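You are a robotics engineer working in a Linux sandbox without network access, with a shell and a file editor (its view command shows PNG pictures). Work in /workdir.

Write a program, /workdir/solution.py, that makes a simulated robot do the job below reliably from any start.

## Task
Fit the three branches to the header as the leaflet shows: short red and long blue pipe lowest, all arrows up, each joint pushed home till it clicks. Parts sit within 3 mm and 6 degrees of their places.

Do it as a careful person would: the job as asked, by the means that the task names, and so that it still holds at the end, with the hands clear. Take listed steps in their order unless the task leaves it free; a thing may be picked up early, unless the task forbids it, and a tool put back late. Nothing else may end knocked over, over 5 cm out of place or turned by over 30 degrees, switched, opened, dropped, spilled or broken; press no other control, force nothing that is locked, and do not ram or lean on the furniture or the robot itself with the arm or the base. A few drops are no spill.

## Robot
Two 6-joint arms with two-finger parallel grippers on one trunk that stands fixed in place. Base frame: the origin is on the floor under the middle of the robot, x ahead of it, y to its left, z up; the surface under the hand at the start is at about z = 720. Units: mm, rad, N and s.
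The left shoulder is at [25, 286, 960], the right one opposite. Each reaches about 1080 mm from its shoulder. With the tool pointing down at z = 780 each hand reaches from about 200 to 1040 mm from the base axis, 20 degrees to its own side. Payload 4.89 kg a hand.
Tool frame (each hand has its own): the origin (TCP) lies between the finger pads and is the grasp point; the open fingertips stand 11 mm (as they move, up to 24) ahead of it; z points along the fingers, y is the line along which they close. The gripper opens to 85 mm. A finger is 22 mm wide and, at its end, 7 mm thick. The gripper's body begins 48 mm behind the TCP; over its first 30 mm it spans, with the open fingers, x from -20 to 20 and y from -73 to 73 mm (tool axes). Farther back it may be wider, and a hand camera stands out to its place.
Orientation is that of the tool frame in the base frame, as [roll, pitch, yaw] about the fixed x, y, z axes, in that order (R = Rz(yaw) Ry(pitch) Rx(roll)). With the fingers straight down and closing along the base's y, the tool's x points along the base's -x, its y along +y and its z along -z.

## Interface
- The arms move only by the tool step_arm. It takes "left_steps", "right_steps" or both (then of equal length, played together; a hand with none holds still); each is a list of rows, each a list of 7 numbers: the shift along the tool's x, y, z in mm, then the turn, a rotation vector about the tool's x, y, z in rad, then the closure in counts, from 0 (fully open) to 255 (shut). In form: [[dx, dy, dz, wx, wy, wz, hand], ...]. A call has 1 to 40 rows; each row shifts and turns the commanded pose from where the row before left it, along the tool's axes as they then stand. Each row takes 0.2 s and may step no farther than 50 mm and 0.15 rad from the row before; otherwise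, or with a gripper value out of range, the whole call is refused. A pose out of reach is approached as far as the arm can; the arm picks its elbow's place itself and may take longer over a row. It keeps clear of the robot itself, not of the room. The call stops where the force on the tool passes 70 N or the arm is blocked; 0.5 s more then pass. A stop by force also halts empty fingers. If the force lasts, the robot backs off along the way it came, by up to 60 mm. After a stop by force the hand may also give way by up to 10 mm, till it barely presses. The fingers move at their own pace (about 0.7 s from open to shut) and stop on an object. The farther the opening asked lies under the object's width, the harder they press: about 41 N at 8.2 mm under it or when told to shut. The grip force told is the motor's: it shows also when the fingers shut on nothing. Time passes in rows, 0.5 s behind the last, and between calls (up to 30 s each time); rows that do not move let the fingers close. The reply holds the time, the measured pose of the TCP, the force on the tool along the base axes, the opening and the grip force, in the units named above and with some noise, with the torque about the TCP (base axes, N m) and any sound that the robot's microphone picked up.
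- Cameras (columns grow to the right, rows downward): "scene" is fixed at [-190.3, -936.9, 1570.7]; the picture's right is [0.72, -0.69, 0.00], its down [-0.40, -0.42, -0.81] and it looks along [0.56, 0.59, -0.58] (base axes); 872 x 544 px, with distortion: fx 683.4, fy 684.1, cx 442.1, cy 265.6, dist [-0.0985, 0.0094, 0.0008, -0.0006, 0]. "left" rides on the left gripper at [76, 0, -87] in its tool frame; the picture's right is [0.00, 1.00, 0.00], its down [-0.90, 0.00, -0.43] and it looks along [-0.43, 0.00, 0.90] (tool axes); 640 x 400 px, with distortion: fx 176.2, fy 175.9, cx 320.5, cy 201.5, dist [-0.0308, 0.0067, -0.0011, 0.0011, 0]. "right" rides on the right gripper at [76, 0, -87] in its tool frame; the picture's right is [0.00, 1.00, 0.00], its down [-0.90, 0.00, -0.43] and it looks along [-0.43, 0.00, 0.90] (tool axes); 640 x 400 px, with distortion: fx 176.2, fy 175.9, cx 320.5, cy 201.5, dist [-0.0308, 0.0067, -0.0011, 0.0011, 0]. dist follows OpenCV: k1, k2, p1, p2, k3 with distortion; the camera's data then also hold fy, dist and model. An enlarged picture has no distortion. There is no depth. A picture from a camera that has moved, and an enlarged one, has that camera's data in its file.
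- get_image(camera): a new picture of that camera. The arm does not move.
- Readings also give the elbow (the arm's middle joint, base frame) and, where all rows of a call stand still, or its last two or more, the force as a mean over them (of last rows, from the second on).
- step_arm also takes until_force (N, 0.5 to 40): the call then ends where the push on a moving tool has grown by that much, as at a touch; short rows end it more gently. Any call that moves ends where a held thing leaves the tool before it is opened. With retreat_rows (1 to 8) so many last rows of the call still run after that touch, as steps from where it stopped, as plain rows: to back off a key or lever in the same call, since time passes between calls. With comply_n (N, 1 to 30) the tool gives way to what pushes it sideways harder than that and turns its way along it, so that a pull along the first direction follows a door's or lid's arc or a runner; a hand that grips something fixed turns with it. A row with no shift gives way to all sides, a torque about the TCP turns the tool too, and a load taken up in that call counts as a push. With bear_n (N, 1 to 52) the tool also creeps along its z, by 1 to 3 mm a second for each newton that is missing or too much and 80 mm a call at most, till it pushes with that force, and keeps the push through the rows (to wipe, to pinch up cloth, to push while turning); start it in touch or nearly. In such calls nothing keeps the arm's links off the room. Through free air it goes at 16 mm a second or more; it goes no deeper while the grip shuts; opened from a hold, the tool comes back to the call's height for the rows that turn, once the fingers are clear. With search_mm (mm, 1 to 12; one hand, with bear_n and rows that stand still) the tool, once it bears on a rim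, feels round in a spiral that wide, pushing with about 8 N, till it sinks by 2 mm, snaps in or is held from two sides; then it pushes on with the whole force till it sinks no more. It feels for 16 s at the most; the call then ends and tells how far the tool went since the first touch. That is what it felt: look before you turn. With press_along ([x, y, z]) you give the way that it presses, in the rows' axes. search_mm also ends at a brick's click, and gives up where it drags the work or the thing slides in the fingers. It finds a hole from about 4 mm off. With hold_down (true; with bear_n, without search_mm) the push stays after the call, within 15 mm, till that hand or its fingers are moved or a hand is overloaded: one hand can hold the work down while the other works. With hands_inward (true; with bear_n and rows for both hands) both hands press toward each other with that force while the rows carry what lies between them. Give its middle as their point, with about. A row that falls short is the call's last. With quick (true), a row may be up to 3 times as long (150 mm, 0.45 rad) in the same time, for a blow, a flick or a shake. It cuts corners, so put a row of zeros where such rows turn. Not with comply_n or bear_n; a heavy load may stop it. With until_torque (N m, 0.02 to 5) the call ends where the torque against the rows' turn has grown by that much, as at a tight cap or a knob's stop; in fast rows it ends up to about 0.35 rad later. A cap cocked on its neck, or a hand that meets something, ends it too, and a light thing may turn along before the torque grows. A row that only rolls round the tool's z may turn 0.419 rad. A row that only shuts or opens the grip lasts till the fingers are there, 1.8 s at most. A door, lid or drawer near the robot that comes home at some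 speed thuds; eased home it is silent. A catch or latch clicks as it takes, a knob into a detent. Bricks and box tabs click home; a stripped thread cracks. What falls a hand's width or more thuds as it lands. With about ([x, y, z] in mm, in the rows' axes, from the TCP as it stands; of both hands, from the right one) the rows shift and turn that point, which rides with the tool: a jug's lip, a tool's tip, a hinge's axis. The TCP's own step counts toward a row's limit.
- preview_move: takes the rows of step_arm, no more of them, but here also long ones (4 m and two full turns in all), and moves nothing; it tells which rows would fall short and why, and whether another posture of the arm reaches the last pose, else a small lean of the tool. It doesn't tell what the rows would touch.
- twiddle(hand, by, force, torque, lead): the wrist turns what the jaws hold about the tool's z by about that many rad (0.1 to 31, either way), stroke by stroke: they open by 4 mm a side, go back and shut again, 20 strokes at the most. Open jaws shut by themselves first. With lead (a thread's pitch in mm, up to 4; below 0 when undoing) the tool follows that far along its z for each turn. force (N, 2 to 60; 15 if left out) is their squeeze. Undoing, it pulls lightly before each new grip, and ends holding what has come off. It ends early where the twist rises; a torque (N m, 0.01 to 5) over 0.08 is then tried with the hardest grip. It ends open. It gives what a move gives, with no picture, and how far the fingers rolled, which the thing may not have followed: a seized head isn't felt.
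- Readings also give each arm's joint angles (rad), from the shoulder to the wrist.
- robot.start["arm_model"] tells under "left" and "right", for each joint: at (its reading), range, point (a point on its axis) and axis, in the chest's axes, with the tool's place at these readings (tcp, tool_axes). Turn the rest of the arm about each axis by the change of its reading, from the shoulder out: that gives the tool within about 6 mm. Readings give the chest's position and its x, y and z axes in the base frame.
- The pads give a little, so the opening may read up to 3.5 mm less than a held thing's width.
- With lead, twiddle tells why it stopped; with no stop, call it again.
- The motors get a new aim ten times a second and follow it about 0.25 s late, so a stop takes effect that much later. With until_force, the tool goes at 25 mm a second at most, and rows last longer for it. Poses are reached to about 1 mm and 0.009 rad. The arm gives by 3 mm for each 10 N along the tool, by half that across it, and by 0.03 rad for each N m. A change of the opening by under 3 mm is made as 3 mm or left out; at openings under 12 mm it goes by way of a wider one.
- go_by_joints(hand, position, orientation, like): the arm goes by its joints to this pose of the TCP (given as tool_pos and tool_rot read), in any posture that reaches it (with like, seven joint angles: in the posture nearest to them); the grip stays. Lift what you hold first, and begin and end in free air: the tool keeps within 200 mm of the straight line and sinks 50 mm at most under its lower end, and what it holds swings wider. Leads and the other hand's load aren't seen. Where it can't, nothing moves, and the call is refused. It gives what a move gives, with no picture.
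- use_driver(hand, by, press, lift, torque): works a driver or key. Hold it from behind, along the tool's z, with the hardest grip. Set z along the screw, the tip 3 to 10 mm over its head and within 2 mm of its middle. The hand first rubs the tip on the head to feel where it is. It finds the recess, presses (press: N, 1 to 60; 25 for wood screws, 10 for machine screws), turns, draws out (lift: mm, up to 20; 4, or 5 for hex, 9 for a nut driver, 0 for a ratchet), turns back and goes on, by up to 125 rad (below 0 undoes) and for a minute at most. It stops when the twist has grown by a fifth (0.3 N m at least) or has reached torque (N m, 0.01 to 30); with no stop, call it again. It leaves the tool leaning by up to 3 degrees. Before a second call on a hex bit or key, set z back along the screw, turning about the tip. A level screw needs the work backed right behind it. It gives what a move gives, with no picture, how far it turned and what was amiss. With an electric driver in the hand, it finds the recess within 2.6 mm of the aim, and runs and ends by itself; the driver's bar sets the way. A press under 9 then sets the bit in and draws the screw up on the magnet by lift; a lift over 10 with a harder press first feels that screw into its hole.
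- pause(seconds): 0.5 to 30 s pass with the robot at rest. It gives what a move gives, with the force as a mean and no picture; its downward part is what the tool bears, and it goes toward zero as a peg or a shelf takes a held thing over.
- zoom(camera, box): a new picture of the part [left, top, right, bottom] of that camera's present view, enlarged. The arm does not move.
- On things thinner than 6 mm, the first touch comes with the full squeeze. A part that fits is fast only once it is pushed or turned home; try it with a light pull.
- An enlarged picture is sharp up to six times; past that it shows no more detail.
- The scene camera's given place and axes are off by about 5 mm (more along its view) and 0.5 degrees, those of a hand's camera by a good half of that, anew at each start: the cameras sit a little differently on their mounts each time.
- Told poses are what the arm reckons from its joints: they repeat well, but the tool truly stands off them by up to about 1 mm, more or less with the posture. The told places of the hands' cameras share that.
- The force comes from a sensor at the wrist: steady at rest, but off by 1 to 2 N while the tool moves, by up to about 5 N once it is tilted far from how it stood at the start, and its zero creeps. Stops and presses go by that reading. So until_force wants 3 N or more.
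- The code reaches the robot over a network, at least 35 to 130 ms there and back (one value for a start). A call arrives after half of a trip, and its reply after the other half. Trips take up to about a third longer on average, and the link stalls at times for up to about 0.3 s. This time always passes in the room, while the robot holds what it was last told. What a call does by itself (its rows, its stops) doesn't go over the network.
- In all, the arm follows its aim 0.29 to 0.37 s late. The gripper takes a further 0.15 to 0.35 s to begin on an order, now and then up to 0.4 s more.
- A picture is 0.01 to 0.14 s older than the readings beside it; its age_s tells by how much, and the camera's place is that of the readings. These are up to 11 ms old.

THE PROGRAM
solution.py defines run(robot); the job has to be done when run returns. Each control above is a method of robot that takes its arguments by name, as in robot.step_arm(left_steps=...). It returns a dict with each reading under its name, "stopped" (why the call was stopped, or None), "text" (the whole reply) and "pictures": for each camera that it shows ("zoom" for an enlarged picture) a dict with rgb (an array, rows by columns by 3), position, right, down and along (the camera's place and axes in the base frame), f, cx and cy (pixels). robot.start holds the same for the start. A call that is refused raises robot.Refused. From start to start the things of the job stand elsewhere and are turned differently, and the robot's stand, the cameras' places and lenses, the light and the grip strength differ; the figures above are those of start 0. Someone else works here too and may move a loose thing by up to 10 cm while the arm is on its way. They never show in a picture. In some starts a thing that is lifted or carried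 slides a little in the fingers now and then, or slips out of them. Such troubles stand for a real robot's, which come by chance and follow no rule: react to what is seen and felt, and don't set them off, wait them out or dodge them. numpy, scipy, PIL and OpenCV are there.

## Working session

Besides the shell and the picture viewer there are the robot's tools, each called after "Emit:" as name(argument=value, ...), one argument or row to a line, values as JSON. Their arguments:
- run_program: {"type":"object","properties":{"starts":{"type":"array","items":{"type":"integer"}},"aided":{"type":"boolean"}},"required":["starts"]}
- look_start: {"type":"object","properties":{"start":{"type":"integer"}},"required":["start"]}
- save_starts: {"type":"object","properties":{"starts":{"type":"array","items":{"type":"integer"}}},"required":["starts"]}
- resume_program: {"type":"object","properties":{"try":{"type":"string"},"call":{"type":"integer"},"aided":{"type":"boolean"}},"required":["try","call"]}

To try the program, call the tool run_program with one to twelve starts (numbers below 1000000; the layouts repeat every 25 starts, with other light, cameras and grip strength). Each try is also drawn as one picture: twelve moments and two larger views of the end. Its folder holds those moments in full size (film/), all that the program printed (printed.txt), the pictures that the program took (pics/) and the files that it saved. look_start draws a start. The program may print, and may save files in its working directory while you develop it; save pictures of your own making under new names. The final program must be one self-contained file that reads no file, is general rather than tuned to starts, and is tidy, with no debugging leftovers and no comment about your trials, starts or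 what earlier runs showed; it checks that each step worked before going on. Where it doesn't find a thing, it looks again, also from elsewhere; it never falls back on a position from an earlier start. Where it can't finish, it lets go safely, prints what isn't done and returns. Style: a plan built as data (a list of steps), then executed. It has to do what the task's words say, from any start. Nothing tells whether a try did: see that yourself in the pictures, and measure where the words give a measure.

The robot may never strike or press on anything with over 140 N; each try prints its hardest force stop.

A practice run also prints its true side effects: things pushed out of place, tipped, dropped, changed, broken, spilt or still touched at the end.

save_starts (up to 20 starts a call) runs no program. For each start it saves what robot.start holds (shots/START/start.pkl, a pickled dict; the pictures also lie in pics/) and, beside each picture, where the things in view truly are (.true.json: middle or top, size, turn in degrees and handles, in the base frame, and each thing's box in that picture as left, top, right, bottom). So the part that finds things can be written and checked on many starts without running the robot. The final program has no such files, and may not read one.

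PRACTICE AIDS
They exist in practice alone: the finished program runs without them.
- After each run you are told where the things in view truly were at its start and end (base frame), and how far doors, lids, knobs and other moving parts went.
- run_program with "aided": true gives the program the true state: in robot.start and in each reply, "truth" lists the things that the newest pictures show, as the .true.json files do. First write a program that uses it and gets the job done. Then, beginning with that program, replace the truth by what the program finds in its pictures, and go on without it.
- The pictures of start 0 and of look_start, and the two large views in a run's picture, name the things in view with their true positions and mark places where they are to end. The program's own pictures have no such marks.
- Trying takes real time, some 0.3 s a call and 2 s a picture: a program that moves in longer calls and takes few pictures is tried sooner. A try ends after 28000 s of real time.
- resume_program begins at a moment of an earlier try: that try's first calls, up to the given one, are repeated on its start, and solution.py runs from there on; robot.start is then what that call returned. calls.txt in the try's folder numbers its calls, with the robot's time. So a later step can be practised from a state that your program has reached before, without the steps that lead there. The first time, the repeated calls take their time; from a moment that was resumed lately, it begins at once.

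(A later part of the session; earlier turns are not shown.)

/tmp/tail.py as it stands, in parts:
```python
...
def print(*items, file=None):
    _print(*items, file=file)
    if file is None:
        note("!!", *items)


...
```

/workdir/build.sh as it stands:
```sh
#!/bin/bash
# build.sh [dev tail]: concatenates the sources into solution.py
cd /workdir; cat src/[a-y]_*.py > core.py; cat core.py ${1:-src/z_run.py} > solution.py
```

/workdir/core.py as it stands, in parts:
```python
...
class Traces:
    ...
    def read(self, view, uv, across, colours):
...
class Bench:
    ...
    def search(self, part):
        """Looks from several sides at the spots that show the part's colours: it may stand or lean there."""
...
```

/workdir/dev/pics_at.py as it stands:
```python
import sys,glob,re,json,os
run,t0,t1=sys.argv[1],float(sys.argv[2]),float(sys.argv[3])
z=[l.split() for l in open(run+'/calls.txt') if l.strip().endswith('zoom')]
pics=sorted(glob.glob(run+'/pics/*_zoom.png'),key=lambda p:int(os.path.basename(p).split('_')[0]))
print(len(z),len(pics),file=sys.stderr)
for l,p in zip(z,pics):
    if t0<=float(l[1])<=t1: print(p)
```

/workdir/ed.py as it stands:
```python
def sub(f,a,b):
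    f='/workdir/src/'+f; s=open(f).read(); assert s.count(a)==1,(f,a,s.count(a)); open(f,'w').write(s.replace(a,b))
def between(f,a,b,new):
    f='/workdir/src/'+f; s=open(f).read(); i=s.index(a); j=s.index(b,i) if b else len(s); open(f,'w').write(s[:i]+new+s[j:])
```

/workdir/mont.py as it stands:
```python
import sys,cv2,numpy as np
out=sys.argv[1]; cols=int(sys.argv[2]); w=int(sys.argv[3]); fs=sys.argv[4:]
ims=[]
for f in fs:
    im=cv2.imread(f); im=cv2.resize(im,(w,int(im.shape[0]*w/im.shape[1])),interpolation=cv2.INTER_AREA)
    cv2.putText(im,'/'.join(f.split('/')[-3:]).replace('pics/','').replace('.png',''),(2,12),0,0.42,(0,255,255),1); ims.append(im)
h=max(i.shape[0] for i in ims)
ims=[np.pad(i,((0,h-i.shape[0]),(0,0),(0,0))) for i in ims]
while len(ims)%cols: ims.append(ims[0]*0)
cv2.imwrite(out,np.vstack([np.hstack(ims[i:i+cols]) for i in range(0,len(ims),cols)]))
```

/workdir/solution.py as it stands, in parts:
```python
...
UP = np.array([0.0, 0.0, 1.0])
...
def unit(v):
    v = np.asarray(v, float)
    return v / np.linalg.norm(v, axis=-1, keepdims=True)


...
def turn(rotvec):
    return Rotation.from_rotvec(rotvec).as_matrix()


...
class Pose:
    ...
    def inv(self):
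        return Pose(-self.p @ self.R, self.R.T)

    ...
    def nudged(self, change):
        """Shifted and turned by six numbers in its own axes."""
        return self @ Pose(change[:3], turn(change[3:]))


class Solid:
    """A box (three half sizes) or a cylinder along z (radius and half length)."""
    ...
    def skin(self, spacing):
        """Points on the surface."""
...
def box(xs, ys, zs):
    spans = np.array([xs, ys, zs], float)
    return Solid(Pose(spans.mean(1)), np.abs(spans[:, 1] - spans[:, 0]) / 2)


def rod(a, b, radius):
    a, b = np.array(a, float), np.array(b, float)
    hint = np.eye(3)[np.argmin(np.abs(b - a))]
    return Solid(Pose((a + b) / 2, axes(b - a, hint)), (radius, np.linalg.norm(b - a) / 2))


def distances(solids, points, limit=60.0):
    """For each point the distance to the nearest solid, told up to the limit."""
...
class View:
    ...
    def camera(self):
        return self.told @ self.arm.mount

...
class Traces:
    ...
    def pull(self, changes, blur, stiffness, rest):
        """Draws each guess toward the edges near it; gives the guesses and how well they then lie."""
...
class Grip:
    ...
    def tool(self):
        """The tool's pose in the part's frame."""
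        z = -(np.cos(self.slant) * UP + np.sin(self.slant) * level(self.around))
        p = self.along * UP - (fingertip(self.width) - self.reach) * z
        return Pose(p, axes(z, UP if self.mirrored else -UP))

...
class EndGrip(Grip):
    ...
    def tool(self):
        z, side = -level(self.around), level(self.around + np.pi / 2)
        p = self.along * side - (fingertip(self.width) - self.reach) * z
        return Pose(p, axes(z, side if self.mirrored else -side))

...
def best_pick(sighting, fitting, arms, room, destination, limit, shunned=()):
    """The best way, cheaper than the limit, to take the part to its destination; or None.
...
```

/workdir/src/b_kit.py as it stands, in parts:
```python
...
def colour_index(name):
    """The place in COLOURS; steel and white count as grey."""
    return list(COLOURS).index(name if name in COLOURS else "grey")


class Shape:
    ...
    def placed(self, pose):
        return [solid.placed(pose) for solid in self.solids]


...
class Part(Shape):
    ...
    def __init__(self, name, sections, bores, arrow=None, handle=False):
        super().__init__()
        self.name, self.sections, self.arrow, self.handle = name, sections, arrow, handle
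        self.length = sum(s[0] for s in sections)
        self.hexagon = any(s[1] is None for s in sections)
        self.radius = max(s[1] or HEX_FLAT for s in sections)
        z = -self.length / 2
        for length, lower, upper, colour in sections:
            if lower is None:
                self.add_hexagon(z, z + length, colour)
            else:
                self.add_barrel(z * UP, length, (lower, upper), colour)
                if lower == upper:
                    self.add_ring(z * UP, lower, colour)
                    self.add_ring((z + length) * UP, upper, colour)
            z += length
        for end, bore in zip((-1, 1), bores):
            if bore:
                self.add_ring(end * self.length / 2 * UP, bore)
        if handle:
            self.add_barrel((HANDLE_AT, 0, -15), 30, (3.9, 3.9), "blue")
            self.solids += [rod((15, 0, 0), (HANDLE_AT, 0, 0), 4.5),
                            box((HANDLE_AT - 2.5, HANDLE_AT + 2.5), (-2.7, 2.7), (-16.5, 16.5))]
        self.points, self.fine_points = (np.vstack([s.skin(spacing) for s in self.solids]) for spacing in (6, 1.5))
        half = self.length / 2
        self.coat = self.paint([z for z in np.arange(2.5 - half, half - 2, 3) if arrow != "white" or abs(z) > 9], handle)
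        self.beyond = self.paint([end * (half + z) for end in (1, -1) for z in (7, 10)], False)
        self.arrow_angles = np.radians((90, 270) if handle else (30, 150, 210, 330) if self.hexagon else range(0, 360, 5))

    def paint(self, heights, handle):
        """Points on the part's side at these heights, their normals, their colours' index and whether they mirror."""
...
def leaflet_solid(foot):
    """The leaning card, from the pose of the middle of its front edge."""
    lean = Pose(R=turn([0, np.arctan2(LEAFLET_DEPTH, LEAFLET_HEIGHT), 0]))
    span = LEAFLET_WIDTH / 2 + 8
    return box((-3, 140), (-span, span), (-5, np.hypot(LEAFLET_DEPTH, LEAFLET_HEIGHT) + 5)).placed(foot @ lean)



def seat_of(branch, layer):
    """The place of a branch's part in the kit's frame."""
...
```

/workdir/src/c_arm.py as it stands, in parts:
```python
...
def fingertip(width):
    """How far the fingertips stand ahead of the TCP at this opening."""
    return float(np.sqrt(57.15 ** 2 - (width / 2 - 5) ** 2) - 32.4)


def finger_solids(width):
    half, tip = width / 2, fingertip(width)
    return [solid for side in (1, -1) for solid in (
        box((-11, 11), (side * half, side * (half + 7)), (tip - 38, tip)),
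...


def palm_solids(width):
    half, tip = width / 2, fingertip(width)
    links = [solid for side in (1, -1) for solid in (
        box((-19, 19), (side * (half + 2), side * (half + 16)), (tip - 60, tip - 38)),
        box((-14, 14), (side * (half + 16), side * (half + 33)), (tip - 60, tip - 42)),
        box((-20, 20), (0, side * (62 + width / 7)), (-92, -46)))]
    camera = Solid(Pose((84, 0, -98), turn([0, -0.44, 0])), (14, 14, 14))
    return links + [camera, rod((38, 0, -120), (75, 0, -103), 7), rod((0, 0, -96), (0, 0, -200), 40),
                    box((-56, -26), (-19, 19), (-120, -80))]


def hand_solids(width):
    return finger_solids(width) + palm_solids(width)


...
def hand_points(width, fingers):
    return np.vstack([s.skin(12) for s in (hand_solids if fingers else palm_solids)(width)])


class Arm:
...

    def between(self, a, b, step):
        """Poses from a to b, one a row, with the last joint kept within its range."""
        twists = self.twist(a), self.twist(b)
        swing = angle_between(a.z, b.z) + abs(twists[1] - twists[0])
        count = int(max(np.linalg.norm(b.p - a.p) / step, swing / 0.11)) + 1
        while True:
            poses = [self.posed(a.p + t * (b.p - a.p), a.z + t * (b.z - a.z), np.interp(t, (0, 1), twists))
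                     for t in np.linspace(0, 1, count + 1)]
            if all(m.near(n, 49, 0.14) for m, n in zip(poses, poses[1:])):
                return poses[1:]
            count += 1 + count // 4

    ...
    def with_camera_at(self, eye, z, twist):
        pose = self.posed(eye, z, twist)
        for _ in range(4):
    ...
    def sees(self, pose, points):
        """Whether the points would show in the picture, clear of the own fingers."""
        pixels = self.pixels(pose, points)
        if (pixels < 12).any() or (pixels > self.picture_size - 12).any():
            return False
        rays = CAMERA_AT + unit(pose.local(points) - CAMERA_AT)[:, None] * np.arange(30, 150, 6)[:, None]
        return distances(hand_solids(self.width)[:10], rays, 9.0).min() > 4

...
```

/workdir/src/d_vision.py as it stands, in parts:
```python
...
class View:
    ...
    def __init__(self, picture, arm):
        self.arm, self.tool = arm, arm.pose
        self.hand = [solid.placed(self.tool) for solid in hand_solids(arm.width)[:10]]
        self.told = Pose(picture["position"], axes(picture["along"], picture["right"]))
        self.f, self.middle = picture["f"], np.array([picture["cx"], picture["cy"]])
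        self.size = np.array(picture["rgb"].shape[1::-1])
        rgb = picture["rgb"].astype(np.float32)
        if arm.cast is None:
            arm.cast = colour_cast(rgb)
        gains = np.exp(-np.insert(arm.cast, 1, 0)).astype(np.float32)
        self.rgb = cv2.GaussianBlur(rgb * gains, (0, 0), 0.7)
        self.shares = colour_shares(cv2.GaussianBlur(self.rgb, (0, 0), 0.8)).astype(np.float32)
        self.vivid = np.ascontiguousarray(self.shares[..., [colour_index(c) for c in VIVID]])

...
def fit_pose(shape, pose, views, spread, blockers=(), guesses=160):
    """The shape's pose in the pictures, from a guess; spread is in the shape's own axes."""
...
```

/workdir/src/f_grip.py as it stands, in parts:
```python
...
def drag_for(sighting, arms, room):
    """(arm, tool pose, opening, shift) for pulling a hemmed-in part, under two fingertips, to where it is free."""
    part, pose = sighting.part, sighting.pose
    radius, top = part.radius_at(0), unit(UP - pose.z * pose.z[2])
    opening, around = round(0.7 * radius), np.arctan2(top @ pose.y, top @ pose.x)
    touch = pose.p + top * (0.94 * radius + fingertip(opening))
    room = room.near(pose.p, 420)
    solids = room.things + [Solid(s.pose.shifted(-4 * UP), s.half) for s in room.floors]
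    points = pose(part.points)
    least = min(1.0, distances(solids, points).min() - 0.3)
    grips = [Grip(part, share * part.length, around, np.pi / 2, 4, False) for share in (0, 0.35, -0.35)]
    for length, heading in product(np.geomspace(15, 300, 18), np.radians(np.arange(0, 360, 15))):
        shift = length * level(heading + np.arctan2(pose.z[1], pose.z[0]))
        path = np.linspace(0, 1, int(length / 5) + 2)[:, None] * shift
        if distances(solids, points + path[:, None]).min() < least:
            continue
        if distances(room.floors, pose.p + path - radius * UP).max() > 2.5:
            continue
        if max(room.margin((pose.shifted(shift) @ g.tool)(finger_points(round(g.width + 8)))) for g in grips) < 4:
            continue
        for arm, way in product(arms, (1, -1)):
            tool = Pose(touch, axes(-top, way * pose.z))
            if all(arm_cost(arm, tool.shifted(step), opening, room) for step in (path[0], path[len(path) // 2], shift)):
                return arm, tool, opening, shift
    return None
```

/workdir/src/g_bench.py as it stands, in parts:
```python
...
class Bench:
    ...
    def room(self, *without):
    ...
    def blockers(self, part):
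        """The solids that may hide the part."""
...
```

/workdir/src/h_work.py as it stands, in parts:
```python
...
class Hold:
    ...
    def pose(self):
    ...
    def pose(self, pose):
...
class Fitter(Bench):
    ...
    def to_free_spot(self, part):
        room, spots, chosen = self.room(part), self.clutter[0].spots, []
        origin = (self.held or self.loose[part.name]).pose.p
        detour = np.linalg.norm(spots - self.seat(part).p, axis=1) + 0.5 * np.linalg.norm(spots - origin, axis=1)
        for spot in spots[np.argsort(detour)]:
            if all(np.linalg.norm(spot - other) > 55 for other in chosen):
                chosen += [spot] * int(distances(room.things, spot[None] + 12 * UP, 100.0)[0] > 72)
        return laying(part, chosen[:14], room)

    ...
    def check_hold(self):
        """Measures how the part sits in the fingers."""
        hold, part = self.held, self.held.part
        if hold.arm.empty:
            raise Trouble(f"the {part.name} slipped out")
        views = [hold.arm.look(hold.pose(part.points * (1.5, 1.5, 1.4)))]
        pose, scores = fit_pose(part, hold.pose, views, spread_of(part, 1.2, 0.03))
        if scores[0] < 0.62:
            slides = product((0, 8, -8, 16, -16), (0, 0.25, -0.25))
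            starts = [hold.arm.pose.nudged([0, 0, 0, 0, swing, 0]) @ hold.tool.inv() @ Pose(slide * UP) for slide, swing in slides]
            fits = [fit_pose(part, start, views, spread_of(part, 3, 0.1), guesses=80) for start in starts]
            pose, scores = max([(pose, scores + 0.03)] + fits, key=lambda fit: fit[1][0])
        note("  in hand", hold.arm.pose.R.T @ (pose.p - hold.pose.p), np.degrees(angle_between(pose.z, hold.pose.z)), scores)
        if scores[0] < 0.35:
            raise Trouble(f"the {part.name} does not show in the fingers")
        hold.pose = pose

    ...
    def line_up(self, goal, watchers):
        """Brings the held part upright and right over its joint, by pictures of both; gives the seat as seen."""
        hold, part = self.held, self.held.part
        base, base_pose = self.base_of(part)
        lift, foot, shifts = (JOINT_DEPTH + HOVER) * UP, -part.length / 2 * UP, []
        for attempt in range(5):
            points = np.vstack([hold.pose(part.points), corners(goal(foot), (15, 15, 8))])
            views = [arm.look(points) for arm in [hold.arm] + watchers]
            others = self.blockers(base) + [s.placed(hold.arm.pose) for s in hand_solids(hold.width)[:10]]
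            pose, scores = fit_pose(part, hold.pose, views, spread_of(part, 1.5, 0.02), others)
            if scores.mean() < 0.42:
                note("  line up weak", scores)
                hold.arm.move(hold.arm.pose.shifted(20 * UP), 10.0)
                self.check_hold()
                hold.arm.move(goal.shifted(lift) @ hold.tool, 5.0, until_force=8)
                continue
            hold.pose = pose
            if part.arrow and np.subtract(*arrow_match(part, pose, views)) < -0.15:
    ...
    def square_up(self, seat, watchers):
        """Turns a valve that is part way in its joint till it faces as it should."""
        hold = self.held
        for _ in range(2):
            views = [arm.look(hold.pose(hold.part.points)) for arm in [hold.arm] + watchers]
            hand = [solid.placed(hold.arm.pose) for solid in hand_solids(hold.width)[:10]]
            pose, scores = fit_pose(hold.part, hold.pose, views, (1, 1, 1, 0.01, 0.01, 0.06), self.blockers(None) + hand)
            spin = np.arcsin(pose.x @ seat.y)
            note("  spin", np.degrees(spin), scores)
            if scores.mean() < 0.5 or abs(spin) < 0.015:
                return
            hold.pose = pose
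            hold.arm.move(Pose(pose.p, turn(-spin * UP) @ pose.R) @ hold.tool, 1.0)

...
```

```bash
cd /workdir && f=runs/031_start180/notes.txt; awk '/== fit the thick grey pipe/,/== fit the ball valve/' $f | grep -v -E "found|faces" | cut -c1-170; awk '/== fit the reducer/,/FORCED MISS reducer/' $f | grep -v -E "found|faces" | cut -c1-170 | head -40;  awk '/== fit the red stop end/,/FORCED MISS red/' $f | grep -v -E "faces" | cut -c1-200 | head -70
```

```text
== fit the thick grey pipe to the white branch 394.1
  inspect thick grey pipe [-102.37  281.03   23.24] [-0.34  0.94 -0.  ] 0.76 0.44
  drag thick grey pipe right [-10.51 -59.07   0.  ]
  last look [ 0.34 -0.23 -0.  ] [0.65]
  dragged [ -9.87 -58.61  -1.53] [-0.8 -0.3  1.2] None
  inspect thick grey pipe [-112.34  223.23   21.71] [-0.25  0.97  0.04] 0.02 0.01
  inspect thick grey pipe [-115.33  262.88   23.33] [-0.44  0.9  -0.  ] 0.74 0.46
  DRAG RESULT wanted [-10.51 -59.07   0.  ] got [-12.96 -18.16   0.09]
  inspect thick grey pipe [-115.14  262.75   23.26] [-0.44  0.9  -0.  ] 0.79 0.41
  pick thick grey pipe right Grip 2.33 s 6.92 th 69.0 reach 6 False open 38
  last look [-0.35 -0.12  0.  ] [0.74]
  down [  0.58   0.76 -57.28] False [ 0.  -0.5  0.8]
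!! fit the thick grey pipe to the white branch: the fingers met something next to the thick grey pipe
== fit the thick grey pipe to the white branch 540.0
  inspect thick grey pipe [-115.38  262.94   23.43] [-0.44  0.9  -0.  ] 0.72 0.45
  pick thick grey pipe right Grip 2.84 s 6.92 th 62.0 reach 6 False open 38
!! fit the thick grey pipe to the white branch: no free way for the right hand
== fit the thick grey pipe to the white branch 608.6
  inspect thick grey pipe [-115.28  262.92   22.91] [-0.44  0.9  -0.  ] 0.79 0.46
  pick thick grey pipe left Grip 0.99 s -2.31 th 105.0 reach 6 False open 38
  last look [-0.35  0.04  0.  ] [0.68]
  down [-1.05 -0.13  0.22] False [ 0.5  0.7 -0.2]
  shut 21.4 22.0 [0.2 0.8 0.2] 42.3
  in hand [-0.75  0.23  0.06] 0.38 [0.63]
  in hand [-0.01 -0.09  0.65] 0.05 [0.67]
  laid [-0.09  0.24 -0.59] True [-176.   44.   11.]
  inspect thick grey pipe [-178.74   43.17   11.62] [0. 1. 0.] 0.82 0.38
  pick thick grey pipe right Grip 1.61 s 6.92 th 62.0 reach 6 False open 38
  last look [-0.09 -0.1   0.  ] [0.7]
  down [-0.39 -0.11  0.39] False [0.7 0.  2.8]
  shut 22.1 22.0 [ 0.5 -0.3  3.2] 43.0
  in hand [-0.12  0.32  0.57] 1.31 [0.65]
  in hand [-1.47 -1.3   0.77] 1.11 [0.87]
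  line up [-0.88 -1.12 -0.1 ] 0.18 [0.81 0.71] base [0.37 0.11 0.28] [0.64 0.72]
  line up [-0.2   0.38 -0.44] 0.23 [0.76 0.71] base [0.4  0.12 0.27] [0.7  0.72]
  lower 20.88 8 [ 0.04 -0.14  7.28] [-0.9 -0.7 -3.5] False False
  lower 12.78 26 [-0.12 -0.15  0.06] [-0.6  0.1 11.6] False True
  in joint [0.06 0.21 0.56] 0.58 spin 0.0 [0.88 0.68]
== fit the ball valve to the blue branch 787.8
== fit the reducer to the white branch 1016.0
  inspect reducer [-100.66 -324.44   24.95] [-0.7  -0.71 -0.1 ] 0.66 0.26
  pick reducer left Grip 1.68 s 16.23 th 62.0 reach 6 False open 36
!! fit the reducer to the white branch: no free way for the left hand
== fit the reducer to the white branch 1035.6
  inspect reducer [-100.79 -324.46   25.17] [-0.7  -0.71 -0.1 ] 0.64 0.25
  pick reducer left Grip 2.78 s 11.59 th 62.0 reach 6 True open 36
!! fit the reducer to the white branch: no free way for the left hand
== fit the reducer to the white branch 1093.7
  inspect reducer [-100.68 -324.49   24.56] [-0.7  -0.71 -0.1 ] 0.66 0.26
  pick reducer right Grip 0.69 s 16.23 th 105.0 reach 6 False open 36
  last look [-0.02 -0.64 -0.  ] [0.58]
  down [ 0.41  0.06 -0.94] False [-0.4  0.1  2.4]
  shut 19.5 20.0 [-2.1  1.7  3.4] 43.1
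  in hand [-0.64 -0.03  0.63] 1.25 [0.69]
  in hand [-0.36 -0.12 -0.07] 0.45 [0.62]
  laid [-0.19  0.2  -0.83] False [-176.   -196.     12.79]
  inspect reducer [-178.17 -194.18   13.11] [ 0.01 -1.   -0.09] 0.66 0.25
  pick reducer left Grip 1.97 s -16.23 th 62.0 reach 6 False open 43
  last look [-0.55  0.23 -0.  ] [0.68]
  down [-0.44  0.29 -0.69] False [ 1.2  2.8 -0.3]
  shut 26.7 27.0 [ 1.6  2.6 -0.5] 42.7
  in hand [-0.84  0.29  1.15] 2.57 [0.72]
  in hand [-0.12 -0.12 -0.31] 2.75 [0.79]
  line up [-0.7   0.   -0.72] 0.41 [0.76 0.69] base [0.42 0.13 0.79] [0.93 0.66]
  FORCED MISS reducer
== fit the red stop end to the red branch 1724.6
  inspect red stop end [ 135.96 -266.1    26.43] [-0.96 -0.28  0.  ] 0.78 0.68
  drag red stop end left [-57.53 -17.03   0.  ]
  last look [-0.4   0.22  0.01] [0.78]
  dragged [-56.89 -16.63 -11.98] [ 1.   1.5 -0.6] None
  inspect red stop end [  78.74 -284.17   27.3 ] [-0.94 -0.35  0.  ] 0.01 0.0
  found red stop end [-84.76 585.5   14.23] [-0.13  0.99  0.04] 0.3 0.04
  found white stop end [ -88.77 -285.2    20.4 ] [ 0.92 -0.39  0.06] 0.72 0.23
  inspect red stop end [-84.49 583.06  16.62] [-0.   -1.   -0.06] 0.19 0.06
  propped red stop end 3 [ 2.07 -5.13 -0.    0.    0.   -1.    0.69] [ 7.18 -5.16 18.52 -0.6  -0.01  0.8   0.28]
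  inspect red stop end [ 106.04 -274.92   30.5 ] [-0. -0. -1.] 0.7 0.62
  DRAG RESULT wanted [-57.53 -17.03   0.  ] got [-29.92  -8.84   4.07]
  inspect red stop end [ 106.26 -275.12   30.35] [-0.   -0.01 -1.  ] 0.66 0.59
  pick red stop end right Grip 0.84 s 0.0 th 135.0 reach 6 False open 43
  last look [-0.7   0.18 -0.  ] [0.63]
  down [-0.11  0.97  0.44] False [ 2.5 -0.4  5.4]
  shut 26.7 27.0 [ 2.2 -0.6  5.8] 43.2
  in hand [2.95 1.48 4.51] 16.14 [0.76]
!! fit the red stop end to the red branch: the red stop end does not sit well in the fingers
== fit the red stop end to the red branch 1914.3
  found red stop end [-84.21 585.24  13.88] [-0.1   0.99  0.03] 0.32 0.02
  found white stop end [ -88.81 -284.28   22.  ] [ 0.91 -0.41  0.05] 0.72 0.25
  inspect red stop end [-84.39 582.85  16.5 ] [-0.   -1.   -0.06] 0.19 0.08
  propped red stop end 3 [ 1.19 -4.87 -0.18  0.   -0.   -1.    0.69] [ 1.22 -4.91 -0.01  0.01  0.01 -1.    0.72]
  inspect red stop end [ 105.44 -274.72   30.39] [-0. -0. -1.] 0.71 0.63
  pick red stop end right Grip 1.33 s 0.0 th 135.0 reach 6 False open 43
  last look [-0.54  0.04 -0.  ] [0.65]
  down [-0.24  0.6  -0.7 ] False [ 1.9 -0.3  5.5]
  shut 26.7 27.0 [ 2.  -0.4  5.5] 42.7
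  in hand [2.59 1.11 4.26] 16.65 [0.76]
!! fit the red stop end to the red branch: the red stop end does not sit well in the fingers
== fit the red stop end to the red branch 2041.8
  found red stop end [-84.39 585.4   14.08] [-0.09  0.99  0.03] 0.35 0.06
  found white stop end [ -88.91 -284.39   22.22] [ 0.91 -0.42  0.04] 0.72 0.21
  inspect red stop end [-86.77 583.79  11.63] [-0.   -1.   -0.07] 0.2 0.06
  propped red stop end 3 [ 2.53 -4.55 -0.21  0.   -0.   -1.    0.68] [ 7.7  -4.91 18.19 -0.6   0.03  0.8   0.24]
  inspect red stop end [ 104.57 -274.39   30.5 ] [ 0. -0. -1.] 0.71 0.63
  pick red stop end left Grip 1.59 s -5.0 th 135.0 reach 6 False open 43
  last look [-0.76  0.21  0.  ] [0.65]
  down [0.27 0.59 0.26] False [-2.1  1.  -1.5]
  shut 26.7 27.0 [-1.8  0.9 -1.6] 42.9
  in hand [-0.97  0.67  1.47] 0.71 [0.71]
  stopped at [-122.16  -68.43   63.09] [ 0.01  0.68 -0.73] 0.0 1.571, 0.003]
right_elbow: [-1.1, -319.0, 1368.3]
left joints allow a turn about the tool's z of: [5.585, -0.524]
chest position: [-0.2, 0.3, 960.0]
chest axes: [[1.0, 0.0, 0.0001], [0.0, 1.0, -0.0002], [-0.0001, 0.0002, 1.0]]
stopped in row 20 (left hand): the held thing left the tool; the commanded pose is now the measured one
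!! fit the red stop end to the red branch: the part slipped out of the left hand
== fit the red stop end to the red branch 2187.3
  found red stop end [-84.6  585.72  13.88] [-0.11  0.99  0.04] 0.34 0.05
  found white stop end [ -88.79 -285.07   20.36] [ 0.92 -0.38  0.06] 0.72 0.21
  inspect red stop end [-86.73 583.28  12.55] [-0.   -1.   -0.06] 0.2 0.06
  propped red stop end 3 [-1.6  -0.77  4.42  0.13  0.02 -0.99  0.07] [ -1.7  -10.14  12.4   -0.3   -0.16  -0.94   0.07]
  propped red stop end 3 [-0.9  -1.38  2.78  0.27 -0.21  0.94  0.36] [ 4.57 -4.79 11.9  -0.33  0.15 -0.93  0.26]
  propped red stop end 3 [ 2.02 -8.47 -1.67  0.12  0.   -0.99  0.04] [  8.56  -8.8  -13.81   0.99  -0.     0.14   0.19]
  found red stop end [-365.7   -85.06   14.71] [0.08 1.   0.02] 0.72 0.55
  found white stop end [ -89.22 -283.99   22.92] [ 0.91 -0.41 -0.01] 0.74 0.18
  inspect red stop end [-364.96  -84.89   13.88] [0.03 1.   0.05] 0.78 0.65
  pick red stop end left EndGrip 4.83 s 6 th 90.0 reach 5 False open 52
  last look [-0.01 -0.28  0.01] [0.72]
  down [ 0.16 -0.03  0.35] False [ 0.6  2.4 -1.8]
  shut 36.3 36 [ 0.4  1.6 -0.8] 42.9
  in hand [ 0.5  -0.41 -0.38] 1.34 [0.45]
  in hand [-0.73 -0.08  0.19] 1.39 [0.78]
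  laid [ 0.53 -0.04  1.16] True [-176.     28.     14.51]
  inspect red stop end [-175.81   26.31   14.1 ] [0.03 1.   0.01] 0.76 0.64
  pick red stop end right Grip 2.0 s 0.0 th 62.0 reach 6 False open 43
  last look [-0.01  0.29  0.  ] [0.68]
  down [ 0.41 -0.4  -0.17] False [1.3 0.6 4.4]
```

```bash
cd /workdir && python3 dev/pics_at.py runs/031_start180 1880 1914 | tr '\n' ' '; ls runs/031_start180/; cat dev/util.py | head -70; cat dev/tail_why.py | head -30
```

```text
runs/031_start180/pics/1257_zoom.png runs/031_start180/pics/1263_zoom.png calls.txt
film
film.png
notes.txt
pics
printed.txt
solution.py
state1.pkl
state2.pkl
state3.pkl
state4.pkl
state5.pkl
state6.pkl
state7.pkl
import sys; sys.path.insert(0,'/workdir')
import pickle,glob,time,numpy as np,cv2
from core import *
np.set_printoptions(precision=2,suppress=True,linewidth=200)
class FakeArm:
    def __init__(s,name): s.name=name; s.mount=Pose(); s.cast=None
def load(f,tags=None):
    D=pickle.load(open(f,'rb')); arms={n:FakeArm(n) for n in ('left','right')}; V={}
    for t,d in D['log']:
        if tags and t not in tags and t!='over': continue
        a=arms[d['name']]; a.pose=Pose(d['p'],d['R']); a.width=d['width']
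        V.setdefault(t,[]).append(View(d['pic'],a))
    return D,arms,V
FILES=sorted(glob.glob('/workdir/runs/01[01]*/data.pkl'))
def overlay(view,items,scale=1,crop=None,text=''):
    im=np.clip(view.rgb,0,255).astype(np.uint8)[...,::-1].copy()
    im=cv2.resize(im,None,fx=scale,fy=scale,interpolation=cv2.INTER_CUBIC)
    alluv=[]
    for shape,pose in items:
        P,T,C=shape.outline(pose.local(view.camera.p)); uv=(view.project(pose(P))+.5)*scale-.5; alluv.append(uv)
        for u,v in uv:
            if abs(u)<1e4 and abs(v)<1e4: cv2.circle(im,(int(u*16),int(v*16)),14,(0,255,255),-1,cv2.LINE_AA,4)
    if crop:
        c=(alluv[0].min(0)+alluv[0].max(0))/2; im=cv2.getRectSubPix(im,crop,tuple(map(float,np.round(c))))
    cv2.putText(im,text,(2,12),0,.42,(0,255,0),1)
    return im
def sheet(ims,cols,f='/workdir/v/a.png'):
    h=max(i.shape[0] for i in ims); w=max(i.shape[1] for i in ims)
    ims=[np.pad(i,((0,h-i.shape[0]),(0,w-i.shape[1]),(0,0))) for i in ims]
    while len(ims)%cols: ims.append(ims[0]*0)
    cv2.imwrite(f,np.vstack([np.hstack(ims[i:i+cols]) for i in range(0,len(ims),cols)]))
import core
core.note=lambda *a:print(*[np.round(v,2) if isinstance(v,(float,np.ndarray,np.floating)) else v for v in a])
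def state(f):
    class U(pickle.Unpickler):
        def persistent_load(s,i): return PARTS[i[5:]] if i.startswith('part:') else getattr(core,i)
    c,d=U(open(f,'rb')).load(); F=Fitter.__new__(Fitter); F.__dict__.update(d)
    for a in F.arms: a.can_follow=lambda p:True
    return F
def views_of(F,run,lo,hi):
    """the zoom pictures of a run between two call numbers"""
    import json
    calls={int(l.split()[0]):float(l.split()[1]) for l in open(run+'/calls.txt')}
    V=[]; C=Pose(CAMERA_AT,axes(CAMERA_AXES[2],CAMERA_AXES[0]))
    for f in sorted(glob.glob(run+'/pics/*_zoom.json'),key=lambda f:int(f.split('/')[-1].split('_')[0])):
        n=int(f.split('/')[-1].split('_')[0])
        if not lo<=calls.get(n,-1)<=hi: continue
        pic=json.load(open(f)); pic['rgb']=cv2.imread(f[:-4]+'png')[...,::-1]
        tool=Pose(pic['position'],axes(pic['along'],pic['right']))@C.inv()
        real=F.arms[0] if F.kit.local(pic['position'])[1]>0 else F.arms[1]
        a=FakeArm(real.name); a.mount=real.mount; a.cast=real.cast; a.pose=tool; a.width=60
        v=View(pic,a); v.n=n; v.t=calls[n]; V.append(v)
    return V


def note(*items):
    pass


def load_state(robot, f):
    import pickle
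    class U(pickle.Unpickler):
        def persistent_load(s, i): return PARTS[i[5:]] if i.startswith('part:') else globals()[i]
    c, d = U(open(f, 'rb')).load(); F = Fitter.__new__(Fitter); F.__dict__.update(d)
    r = robot.pause(seconds=0.5)
    for a in F.arms:
        a.robot, a.reading = robot, r
    return F


def run(robot):
    F = load_state(robot, "/workdir/runs/021_start55/state2.pkl")
    pick = F.tried[-1]; arm = pick.arm; s = F.loose[pick.grip.part.name]
    tool = s.pose @ pick.grip.tool; goal = tool.shifted(-STAND_OFF * tool.z)
    poses = arm.between(arm.pose, goal, 32)
    steps = [row.tolist() + [arm.closure] for row in arm.rows_for(poses)]
    print(len(steps), robot.preview_move(left_steps=steps)["text"][:700])387 387
```

```bash
cd /workdir && p=runs/031_start180/pics; python3 mont.py /tmp/m1.png 2 640 $p/1257_zoom.png $p/1263_zoom.png
```

```text
(no output)
```

View /tmp/m1.png

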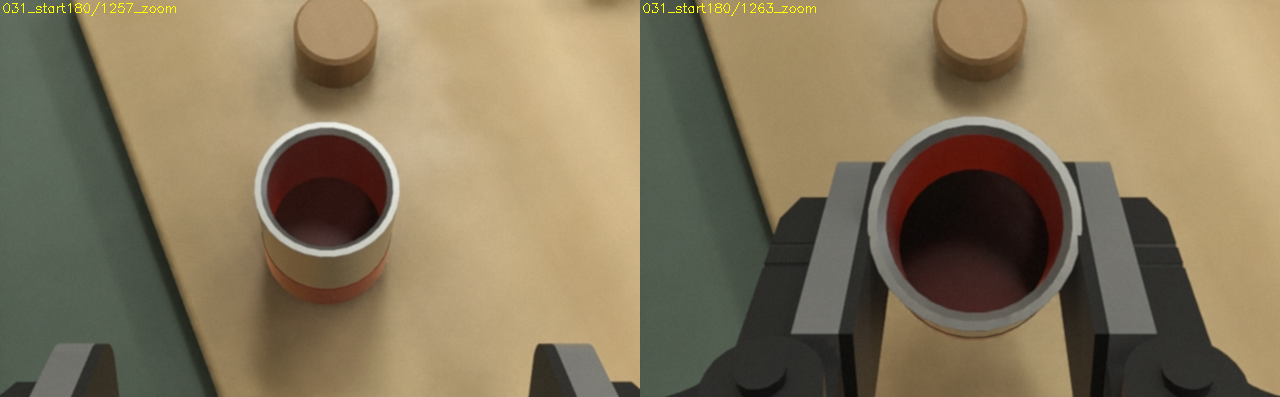

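```bash
cd /workdir && python3 - <<'E'
import glob,re,numpy as np
rows=[]
for f in sorted(glob.glob('runs/0[23]*/notes.txt')):
    L=open(f).read().split('\n'); kit=None; pos={}
    for i,l in enumerate(L):
        if l.startswith('calibration'): kit=np.array(re.search(r'\[(.*?)\]',l).group(1).split(),float)
        m=re.match(r'  inspect (.*?) \[(.*?)\]',l)
        if m: pos[m.group(1)]=np.array(m.group(2).split(),float)
        m=re.match(r'  pick (.*?) (left|right) ',l)
        if m and kit is not None and m.group(1) in pos:
            p=pos[m.group(1)]+kit; cross=-p[1] if m.group(2)=='left' else p[1]
            nxt=[x for x in L[i+1:i+9] if not x.startswith('  faces')]
            bad=next((x.split(': ')[1] for x in nxt[:7] if x.startswith('!!') and ': ' in x and re.search('free way|met some|stopped on',x)),None)
            rows.append((cross,p[0],bad,f[5:17],m.group(1)))
print(len(rows))
for lo,hi in ((-999,0),(0,100),(100,150),(150,200),(200,250),(250,300),(300,999)):
    r=[x for x in rows if lo<=x[0]<hi]; print(lo,hi,len(r),sum(x[2] is not None for x in r))
for x in rows:
    if x[2] or x[0]>200: print(round(x[0]),round(x[1]),x[2:],)
E
```

```text
420
-999 0 328 0
0 100 42 0
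100 150 17 0
150 200 15 0
200 250 4 0
250 300 8 6
300 999 6 2
446 376 (None, '020_start34/', 'long red pipe')
333 547 (None, '020_start36/', 'check valve')
214 613 (None, '020_start36/', 'white stop end')
203 450 (None, '021_start55/', 'short red pipe')
255 437 ('no free way for the left hand', '021_start55/', 'reducer')
255 437 ('no free way for the left hand', '021_start55/', 'reducer')
255 437 ('no free way for the left hand', '021_start55/', 'reducer')
445 375 (None, '029_start184', 'long red pipe')
212 265 (None, '030_start176', 'long blue pipe')
298 247 ('no free way for the left hand', '030_start176', 'blue stop end')
298 247 (None, '030_start176', 'blue stop end')
274 261 (None, '030_start176', 'blue stop end')
445 376 (None, '030_start184', 'long red pipe')
332 423 ('the fingers met something next to the thick grey pipe', '031_start180', 'thick grey pipe')
332 423 ('no free way for the right hand', '031_start180', 'thick grey pipe')
255 437 ('no free way for the left hand', '031_start180', 'reducer')
255 437 ('no free way for the left hand', '031_start180', 'reducer')
205 643 (None, '031_start180', 'red stop end')
```

```bash
cd /workdir && python3 - <<'E'
from ed import *
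sub('h_work.py','''        if scores[0] < 0.62:
''','''        end_on = abs(unit(views[0].camera.p - pose.p) @ pose.z) > 0.9
        if scores[0] < (0.35 if end_on else 0.62):
''')
sub('f_grip.py','''    for length, heading in product(np.geomspace(15, 300, 18), np.radians(np.arange(0, 360, 15))):
''','''    pulls = product(np.geomspace(15, 300, 18), np.radians(np.arange(0, 360, 15)))
    for length, heading in sorted(pulls, key=lambda pull: pull[0] * (1 + 4 * abs(np.sin(pull[1])))):
''')
sub('f_grip.py','''    """(arm, tool pose, opening, shift) for pulling a hemmed-in part, under two fingertips, to where it is free."""
''','''    """(arm, tool pose, opening, shift) for pulling a hemmed-in part, under two fingertips, to where it is free.

    A pull along the part's axis is best, since across it the part rolls.
    """
''')
sub('i_plan.py','tries=8','tries=10')
E
cat > final.sh <<'E'
#!/bin/bash
# final.sh: the program without the development notes
cd /workdir; cat src/[a-y]_*.py | grep -v -E '^\s*note\(' > solution.py
E
chmod +x final.sh; ./final.sh; python3 -c "import solution"; awk 'length>120{print FILENAME": "FNR": "length}' solution.py | wc -l; awk 'length>120{print FNR": "$0}' solution.py; python3 -m pyflakes solution.py 2>&1 | head; python3 -m pycodestyle --version 2>&1 | head -1
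```

```text
10
246:         self.coat = self.paint([z for z in np.arange(2.5 - half, half - 2, 3) if arrow != "white" or abs(z) > 9], handle)
248:         self.arrow_angles = np.radians((90, 270) if handle else (30, 150, 210, 330) if self.hexagon else range(0, 360, 5))
258:         return np.array(points), np.array(normals), np.array(list(map(colour_index, colours))), np.equal(colours, "steel")
489:         hand = [rod((0, 0, 30), (0, 0, -50), 60), rod((0, 0, -40), (0, 0, -130), 105), rod((0, 0, -130), (0, 0, -300), 65)]
1415:     courses = [[first, last]] + [[first, near, last], [first, front, last], [first, corner, front, last]] * int(span > 30)
1524:             poses = (arm.with_camera_at(eye, (lean - 1) * UP - lean * way, twist) for lean, twist in product(leans, twists))
1680:                 pose, scores = fit_pose(other.part, other.pose, views, (2, 2, 2, 0.04, 0.04, 1e-4), self.blockers(other.part))
1755:         return best_pick(self.loose[part.name], fitting, self.arms, self.room(part, ignoring), destination, limit, tried)
1809:             starts = [hold.arm.pose.nudged([0, 0, 0, 0, swing, 0]) @ hold.tool.inv() @ Pose(slide * UP) for slide, swing in slides]
1921:             pose, scores = fit_pose(hold.part, hold.pose, views, (1, 1, 1, 0.01, 0.01, 0.06), self.blockers(None) + hand)
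python3.13: No module named pyflakes
python3.13: No module named pycodestyle
```

```bash
cd /workdir && python3 - <<'E'
from ed import *
sub('b_kit.py','''        half = self.length / 2
        self.coat = self.paint([z for z in np.arange(2.5 - half, half - 2, 3) if arrow != "white" or abs(z) > 9], handle)
''','''        half = self.length / 2
        unprinted = [z for z in np.arange(2.5 - half, half - 2, 3) if arrow != "white" or abs(z) > 9]
        self.coat = self.paint(unprinted, handle)
''')
sub('b_kit.py','''        self.arrow_angles = np.radians((90, 270) if handle else (30, 150, 210, 330) if self.hexagon else range(0, 360, 5))
''','''        faces = (90, 270) if handle else (30, 150, 210, 330)
        self.arrow_angles = np.radians(faces if self.hexagon else range(0, 360, 5))
''')
sub('b_kit.py','''        return np.array(points), np.array(normals), np.array(list(map(colour_index, colours))), np.equal(colours, "steel")
''','''        indices = [colour_index(colour) for colour in colours]
        return np.array(points), np.array(normals), np.array(indices), np.equal(colours, "steel")
''')
sub('b_kit.py','''placed(foot @ lean)



def''','''placed(foot @ lean)


def''')
sub('c_arm.py','''        hand = [rod((0, 0, 30), (0, 0, -50), 60), rod((0, 0, -40), (0, 0, -130), 105), rod((0, 0, -130), (0, 0, -300), 65)]
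''','''        hand = [rod(a * UP, b * UP, radius) for a, b, radius in ((30, -50, 60), (-40, -130, 105), (-130, -300, 65))]
''')
sub('g_bench.py','''    courses = [[first, last]] + [[first, near, last], [first, front, last], [first, corner, front, last]] * int(span > 30)
''','''    courses = [[first, last]]
    if span > 30:
        courses += [[first, near, last], [first, front, last], [first, corner, front, last]]
''')
sub('g_bench.py','''            poses = (arm.with_camera_at(eye, (lean - 1) * UP - lean * way, twist) for lean, twist in product(leans, twists))
''','''            poses = (arm.with_camera_at(eye, (lean - 1) * UP - lean * way, twist)
                     for lean, twist in product(leans, twists))
''')
sub('g_bench.py','''                pose, scores = fit_pose(other.part, other.pose, views, (2, 2, 2, 0.04, 0.04, 1e-4), self.blockers(other.part))
''','''                spread = (2, 2, 2, 0.04, 0.04, 1e-4)
                pose, scores = fit_pose(other.part, other.pose, views, spread, self.blockers(other.part))
''')
sub('h_work.py','''        return best_pick(self.loose[part.name], fitting, self.arms, self.room(part, ignoring), destination, limit, tried)
''','''        room = self.room(part, ignoring)
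        return best_pick(self.loose[part.name], fitting, self.arms, room, destination, limit, tried)
''')
sub('h_work.py','''            slides = product((0, 8, -8, 16, -16), (0, 0.25, -0.25))
            starts = [hold.arm.pose.nudged([0, 0, 0, 0, swing, 0]) @ hold.tool.inv() @ Pose(slide * UP) for slide, swing in slides]
''','''            starts = [hold.arm.pose.nudged([0, 0, 0, 0, swing, 0]) @ hold.tool.inv() @ Pose(slide * UP)
                      for slide, swing in product((0, 8, -8, 16, -16), (0, 0.25, -0.25))]
''')
sub('h_work.py','''            hand = [solid.placed(hold.arm.pose) for solid in hand_solids(hold.width)[:10]]
            pose, scores = fit_pose(hold.part, hold.pose, views, (1, 1, 1, 0.01, 0.01, 0.06), self.blockers(None) + hand)
''','''            others = self.blockers(None) + hold.arm.jaws()
            pose, scores = fit_pose(hold.part, hold.pose, views, (1, 1, 1, 0.01, 0.01, 0.06), others)
''')
sub('h_work.py','''            others = self.blockers(base) + [s.placed(hold.arm.pose) for s in hand_solids(hold.width)[:10]]
''','''            others = self.blockers(base) + hold.arm.jaws()
''')
sub('d_vision.py','''        self.arm, self.tool = arm, arm.pose
        self.hand = [solid.placed(self.tool) for solid in hand_solids(arm.width)[:10]]
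''','''        self.arm, self.hand = arm, arm.jaws()
''')
sub('c_arm.py','''def palm_solids(width):
    half, tip = width / 2, fingertip(width)
    links = [solid for side in (1, -1) for solid in (
        box((-19, 19), (side * (half + 2), side * (half + 16)), (tip - 60, tip - 38)),
        box((-14, 14), (side * (half + 16), side * (half + 33)), (tip - 60, tip - 42)),
        box((-20, 20), (0, side * (62 + width / 7)), (-92, -46)))]
    camera = Solid(Pose((84, 0, -98), turn([0, -0.44, 0])), (14, 14, 14))
    return links + [camera, rod((38, 0, -120), (75, 0, -103), 7), rod((0, 0, -96), (0, 0, -200), 40),
                    box((-56, -26), (-19, 19), (-120, -80))]


def hand_solids(width):
    return finger_solids(width) + palm_solids(width)
''','''def knuckle_solids(width):
    half, tip = width / 2, fingertip(width)
    return [solid for side in (1, -1) for solid in (
        box((-19, 19), (side * (half + 2), side * (half + 16)), (tip - 60, tip - 38)),
        box((-14, 14), (side * (half + 16), side * (half + 33)), (tip - 60, tip - 42)),
        box((-20, 20), (0, side * (62 + width / 7)), (-92, -46)))]


def jaw_solids(width):
    """The pieces of the hand that its own camera sees."""
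    return finger_solids(width) + knuckle_solids(width)


def palm_solids(width):
    """The hand without its fingers."""
    camera = Solid(Pose((84, 0, -98), turn([0, -0.44, 0])), (14, 14, 14))
    return knuckle_solids(width) + [camera, rod((38, 0, -120), (75, 0, -103), 7), rod((0, 0, -96), (0, 0, -200), 40),
                                    box((-56, -26), (-19, 19), (-120, -80))]
''')
sub('c_arm.py','''    return np.vstack([s.skin(12) for s in (hand_solids if fingers else palm_solids)(width)])
''','''    return np.vstack([s.skin(12) for s in (finger_solids(width) if fingers else []) + palm_solids(width)])
''')
sub('c_arm.py','''distances(hand_solids(self.width)[:10], rays, 9.0)''','''distances(jaw_solids(self.width), rays, 9.0)''')
sub('c_arm.py','''    def between(self, a, b, step):
''','''    def jaws(self):
        return [solid.placed(self.pose) for solid in jaw_solids(self.width)]

    def between(self, a, b, step):
''')
sub('h_work.py','''                chosen += [spot] * int(distances(room.things, spot[None] + 12 * UP, 100.0)[0] > 72)
''','''                if distances(room.things, spot[None] + 12 * UP, 100.0)[0] > 72:
                    chosen.append(spot)
''')
E
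grep -n "hand_solids\|\.tool\b" src/d_vision.py src/e_find.py | head; grep -n "hand_solids" src/*.py dev/*.py | head
sed -i 's/^class FakeArm:/class FakeArm:\n    def jaws(s): return [q.placed(s.pose) for q in jaw_solids(s.width)]/' dev/util.py
./final.sh; python3 -c "import solution"; awk 'length>120{print FNR": "$0}' solution.py
python3 - <<'E'
import ast,re,collections
src=open('/workdir/solution.py').read(); t=ast.parse(src)
names=collections.Counter(re.findall(r'[A-Za-z_][A-Za-z_0-9]*',src))
print('once:',[n for n,c in names.items() if c==1 and any((isinstance(x,(ast.FunctionDef,ast.ClassDef)) and x.name==n) or (isinstance(x,ast.Name) and x.id==n and isinstance(x.ctx,ast.Store)) or (isinstance(x,ast.Attribute) and x.attr==n and isinstance(x.ctx,ast.Store)) or (isinstance(x,ast.alias) and x.name==n) or (isinstance(x,ast.arg) and x.arg==n) for x in ast.walk(t))])
for f in ast.walk(t):
    if isinstance(f,ast.FunctionDef):
        st={x.id for x in ast.walk(f) if isinstance(x,ast.Name) and isinstance(x.ctx,ast.Store)}|{a.arg for a in f.args.args}
        ld={x.id for x in ast.walk(f) if isinstance(x,ast.Name) and isinstance(x.ctx,ast.Load)}
        u=st-ld-{'_','self'}
        if u: print(f.name,u)
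E
grep -n -B3 "^# ------" solution.py | head -60
```

```text
once: ['numpy', '__call__', '__matmul__', 'run']
20-    """A step did not work; it may be tried again."""
21-
22-
23:# ---------------------------------------------------------------- geometry
--
130-    return result.reshape(points.shape[:-1])
131-
132-
133:# ---------------------------------------------------------------- the kit
--
357-    """The part's branch and its layer in it."""
358-    return next((branch, names.index(part.name)) for branch, names in BRANCHES.items() if part.name in names)
359-
360:# ---------------------------------------------------------------- the robot
--
587-            self.closure = closure
588-            self.play([np.zeros(6)] * 2)
589-
590:# ---------------------------------------------------------------- pictures
--
779-    return kit, scores
780-
781-
782:# ---------------------------------------------------------------- finding things
--
1100-            o.part is part and np.linalg.norm(o.pose.p - s.pose.p) < 8 for o in row[:k] + mistaken)][:4])
1101-    return best_set(options)[1]
1102-
1103:# ---------------------------------------------------------------- choosing a grip
--
1365-                return arm, tool, opening, shift
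1366-    return None
1367-
1368:# ---------------------------------------------------------------- moving about and looking
--
1694-                if scores.min() > 0.45:
1695-                    other.pose = pose
1696-
1697:# ---------------------------------------------------------------- handling the parts
--
2095-        for arm in self.arms:
2096-            self.park(arm)
2097-
2098:# ---------------------------------------------------------------- the plan
```

```bash
cd /workdir && for f in c_arm d_vision f_grip g_bench h_work i_plan; do sed -i '1i\\' src/$f.py; done; ./final.sh; grep -n -B2 "^# ------" solution.py | grep -c -- "-$"; cp solution.py v/final_032.py; ./build.sh; python3 -c "import solution"
cat > dev/judge.py <<'E'
"""python3 judge.py < pasted 'truly, at the end' lines"""
E
```

```text
26
```

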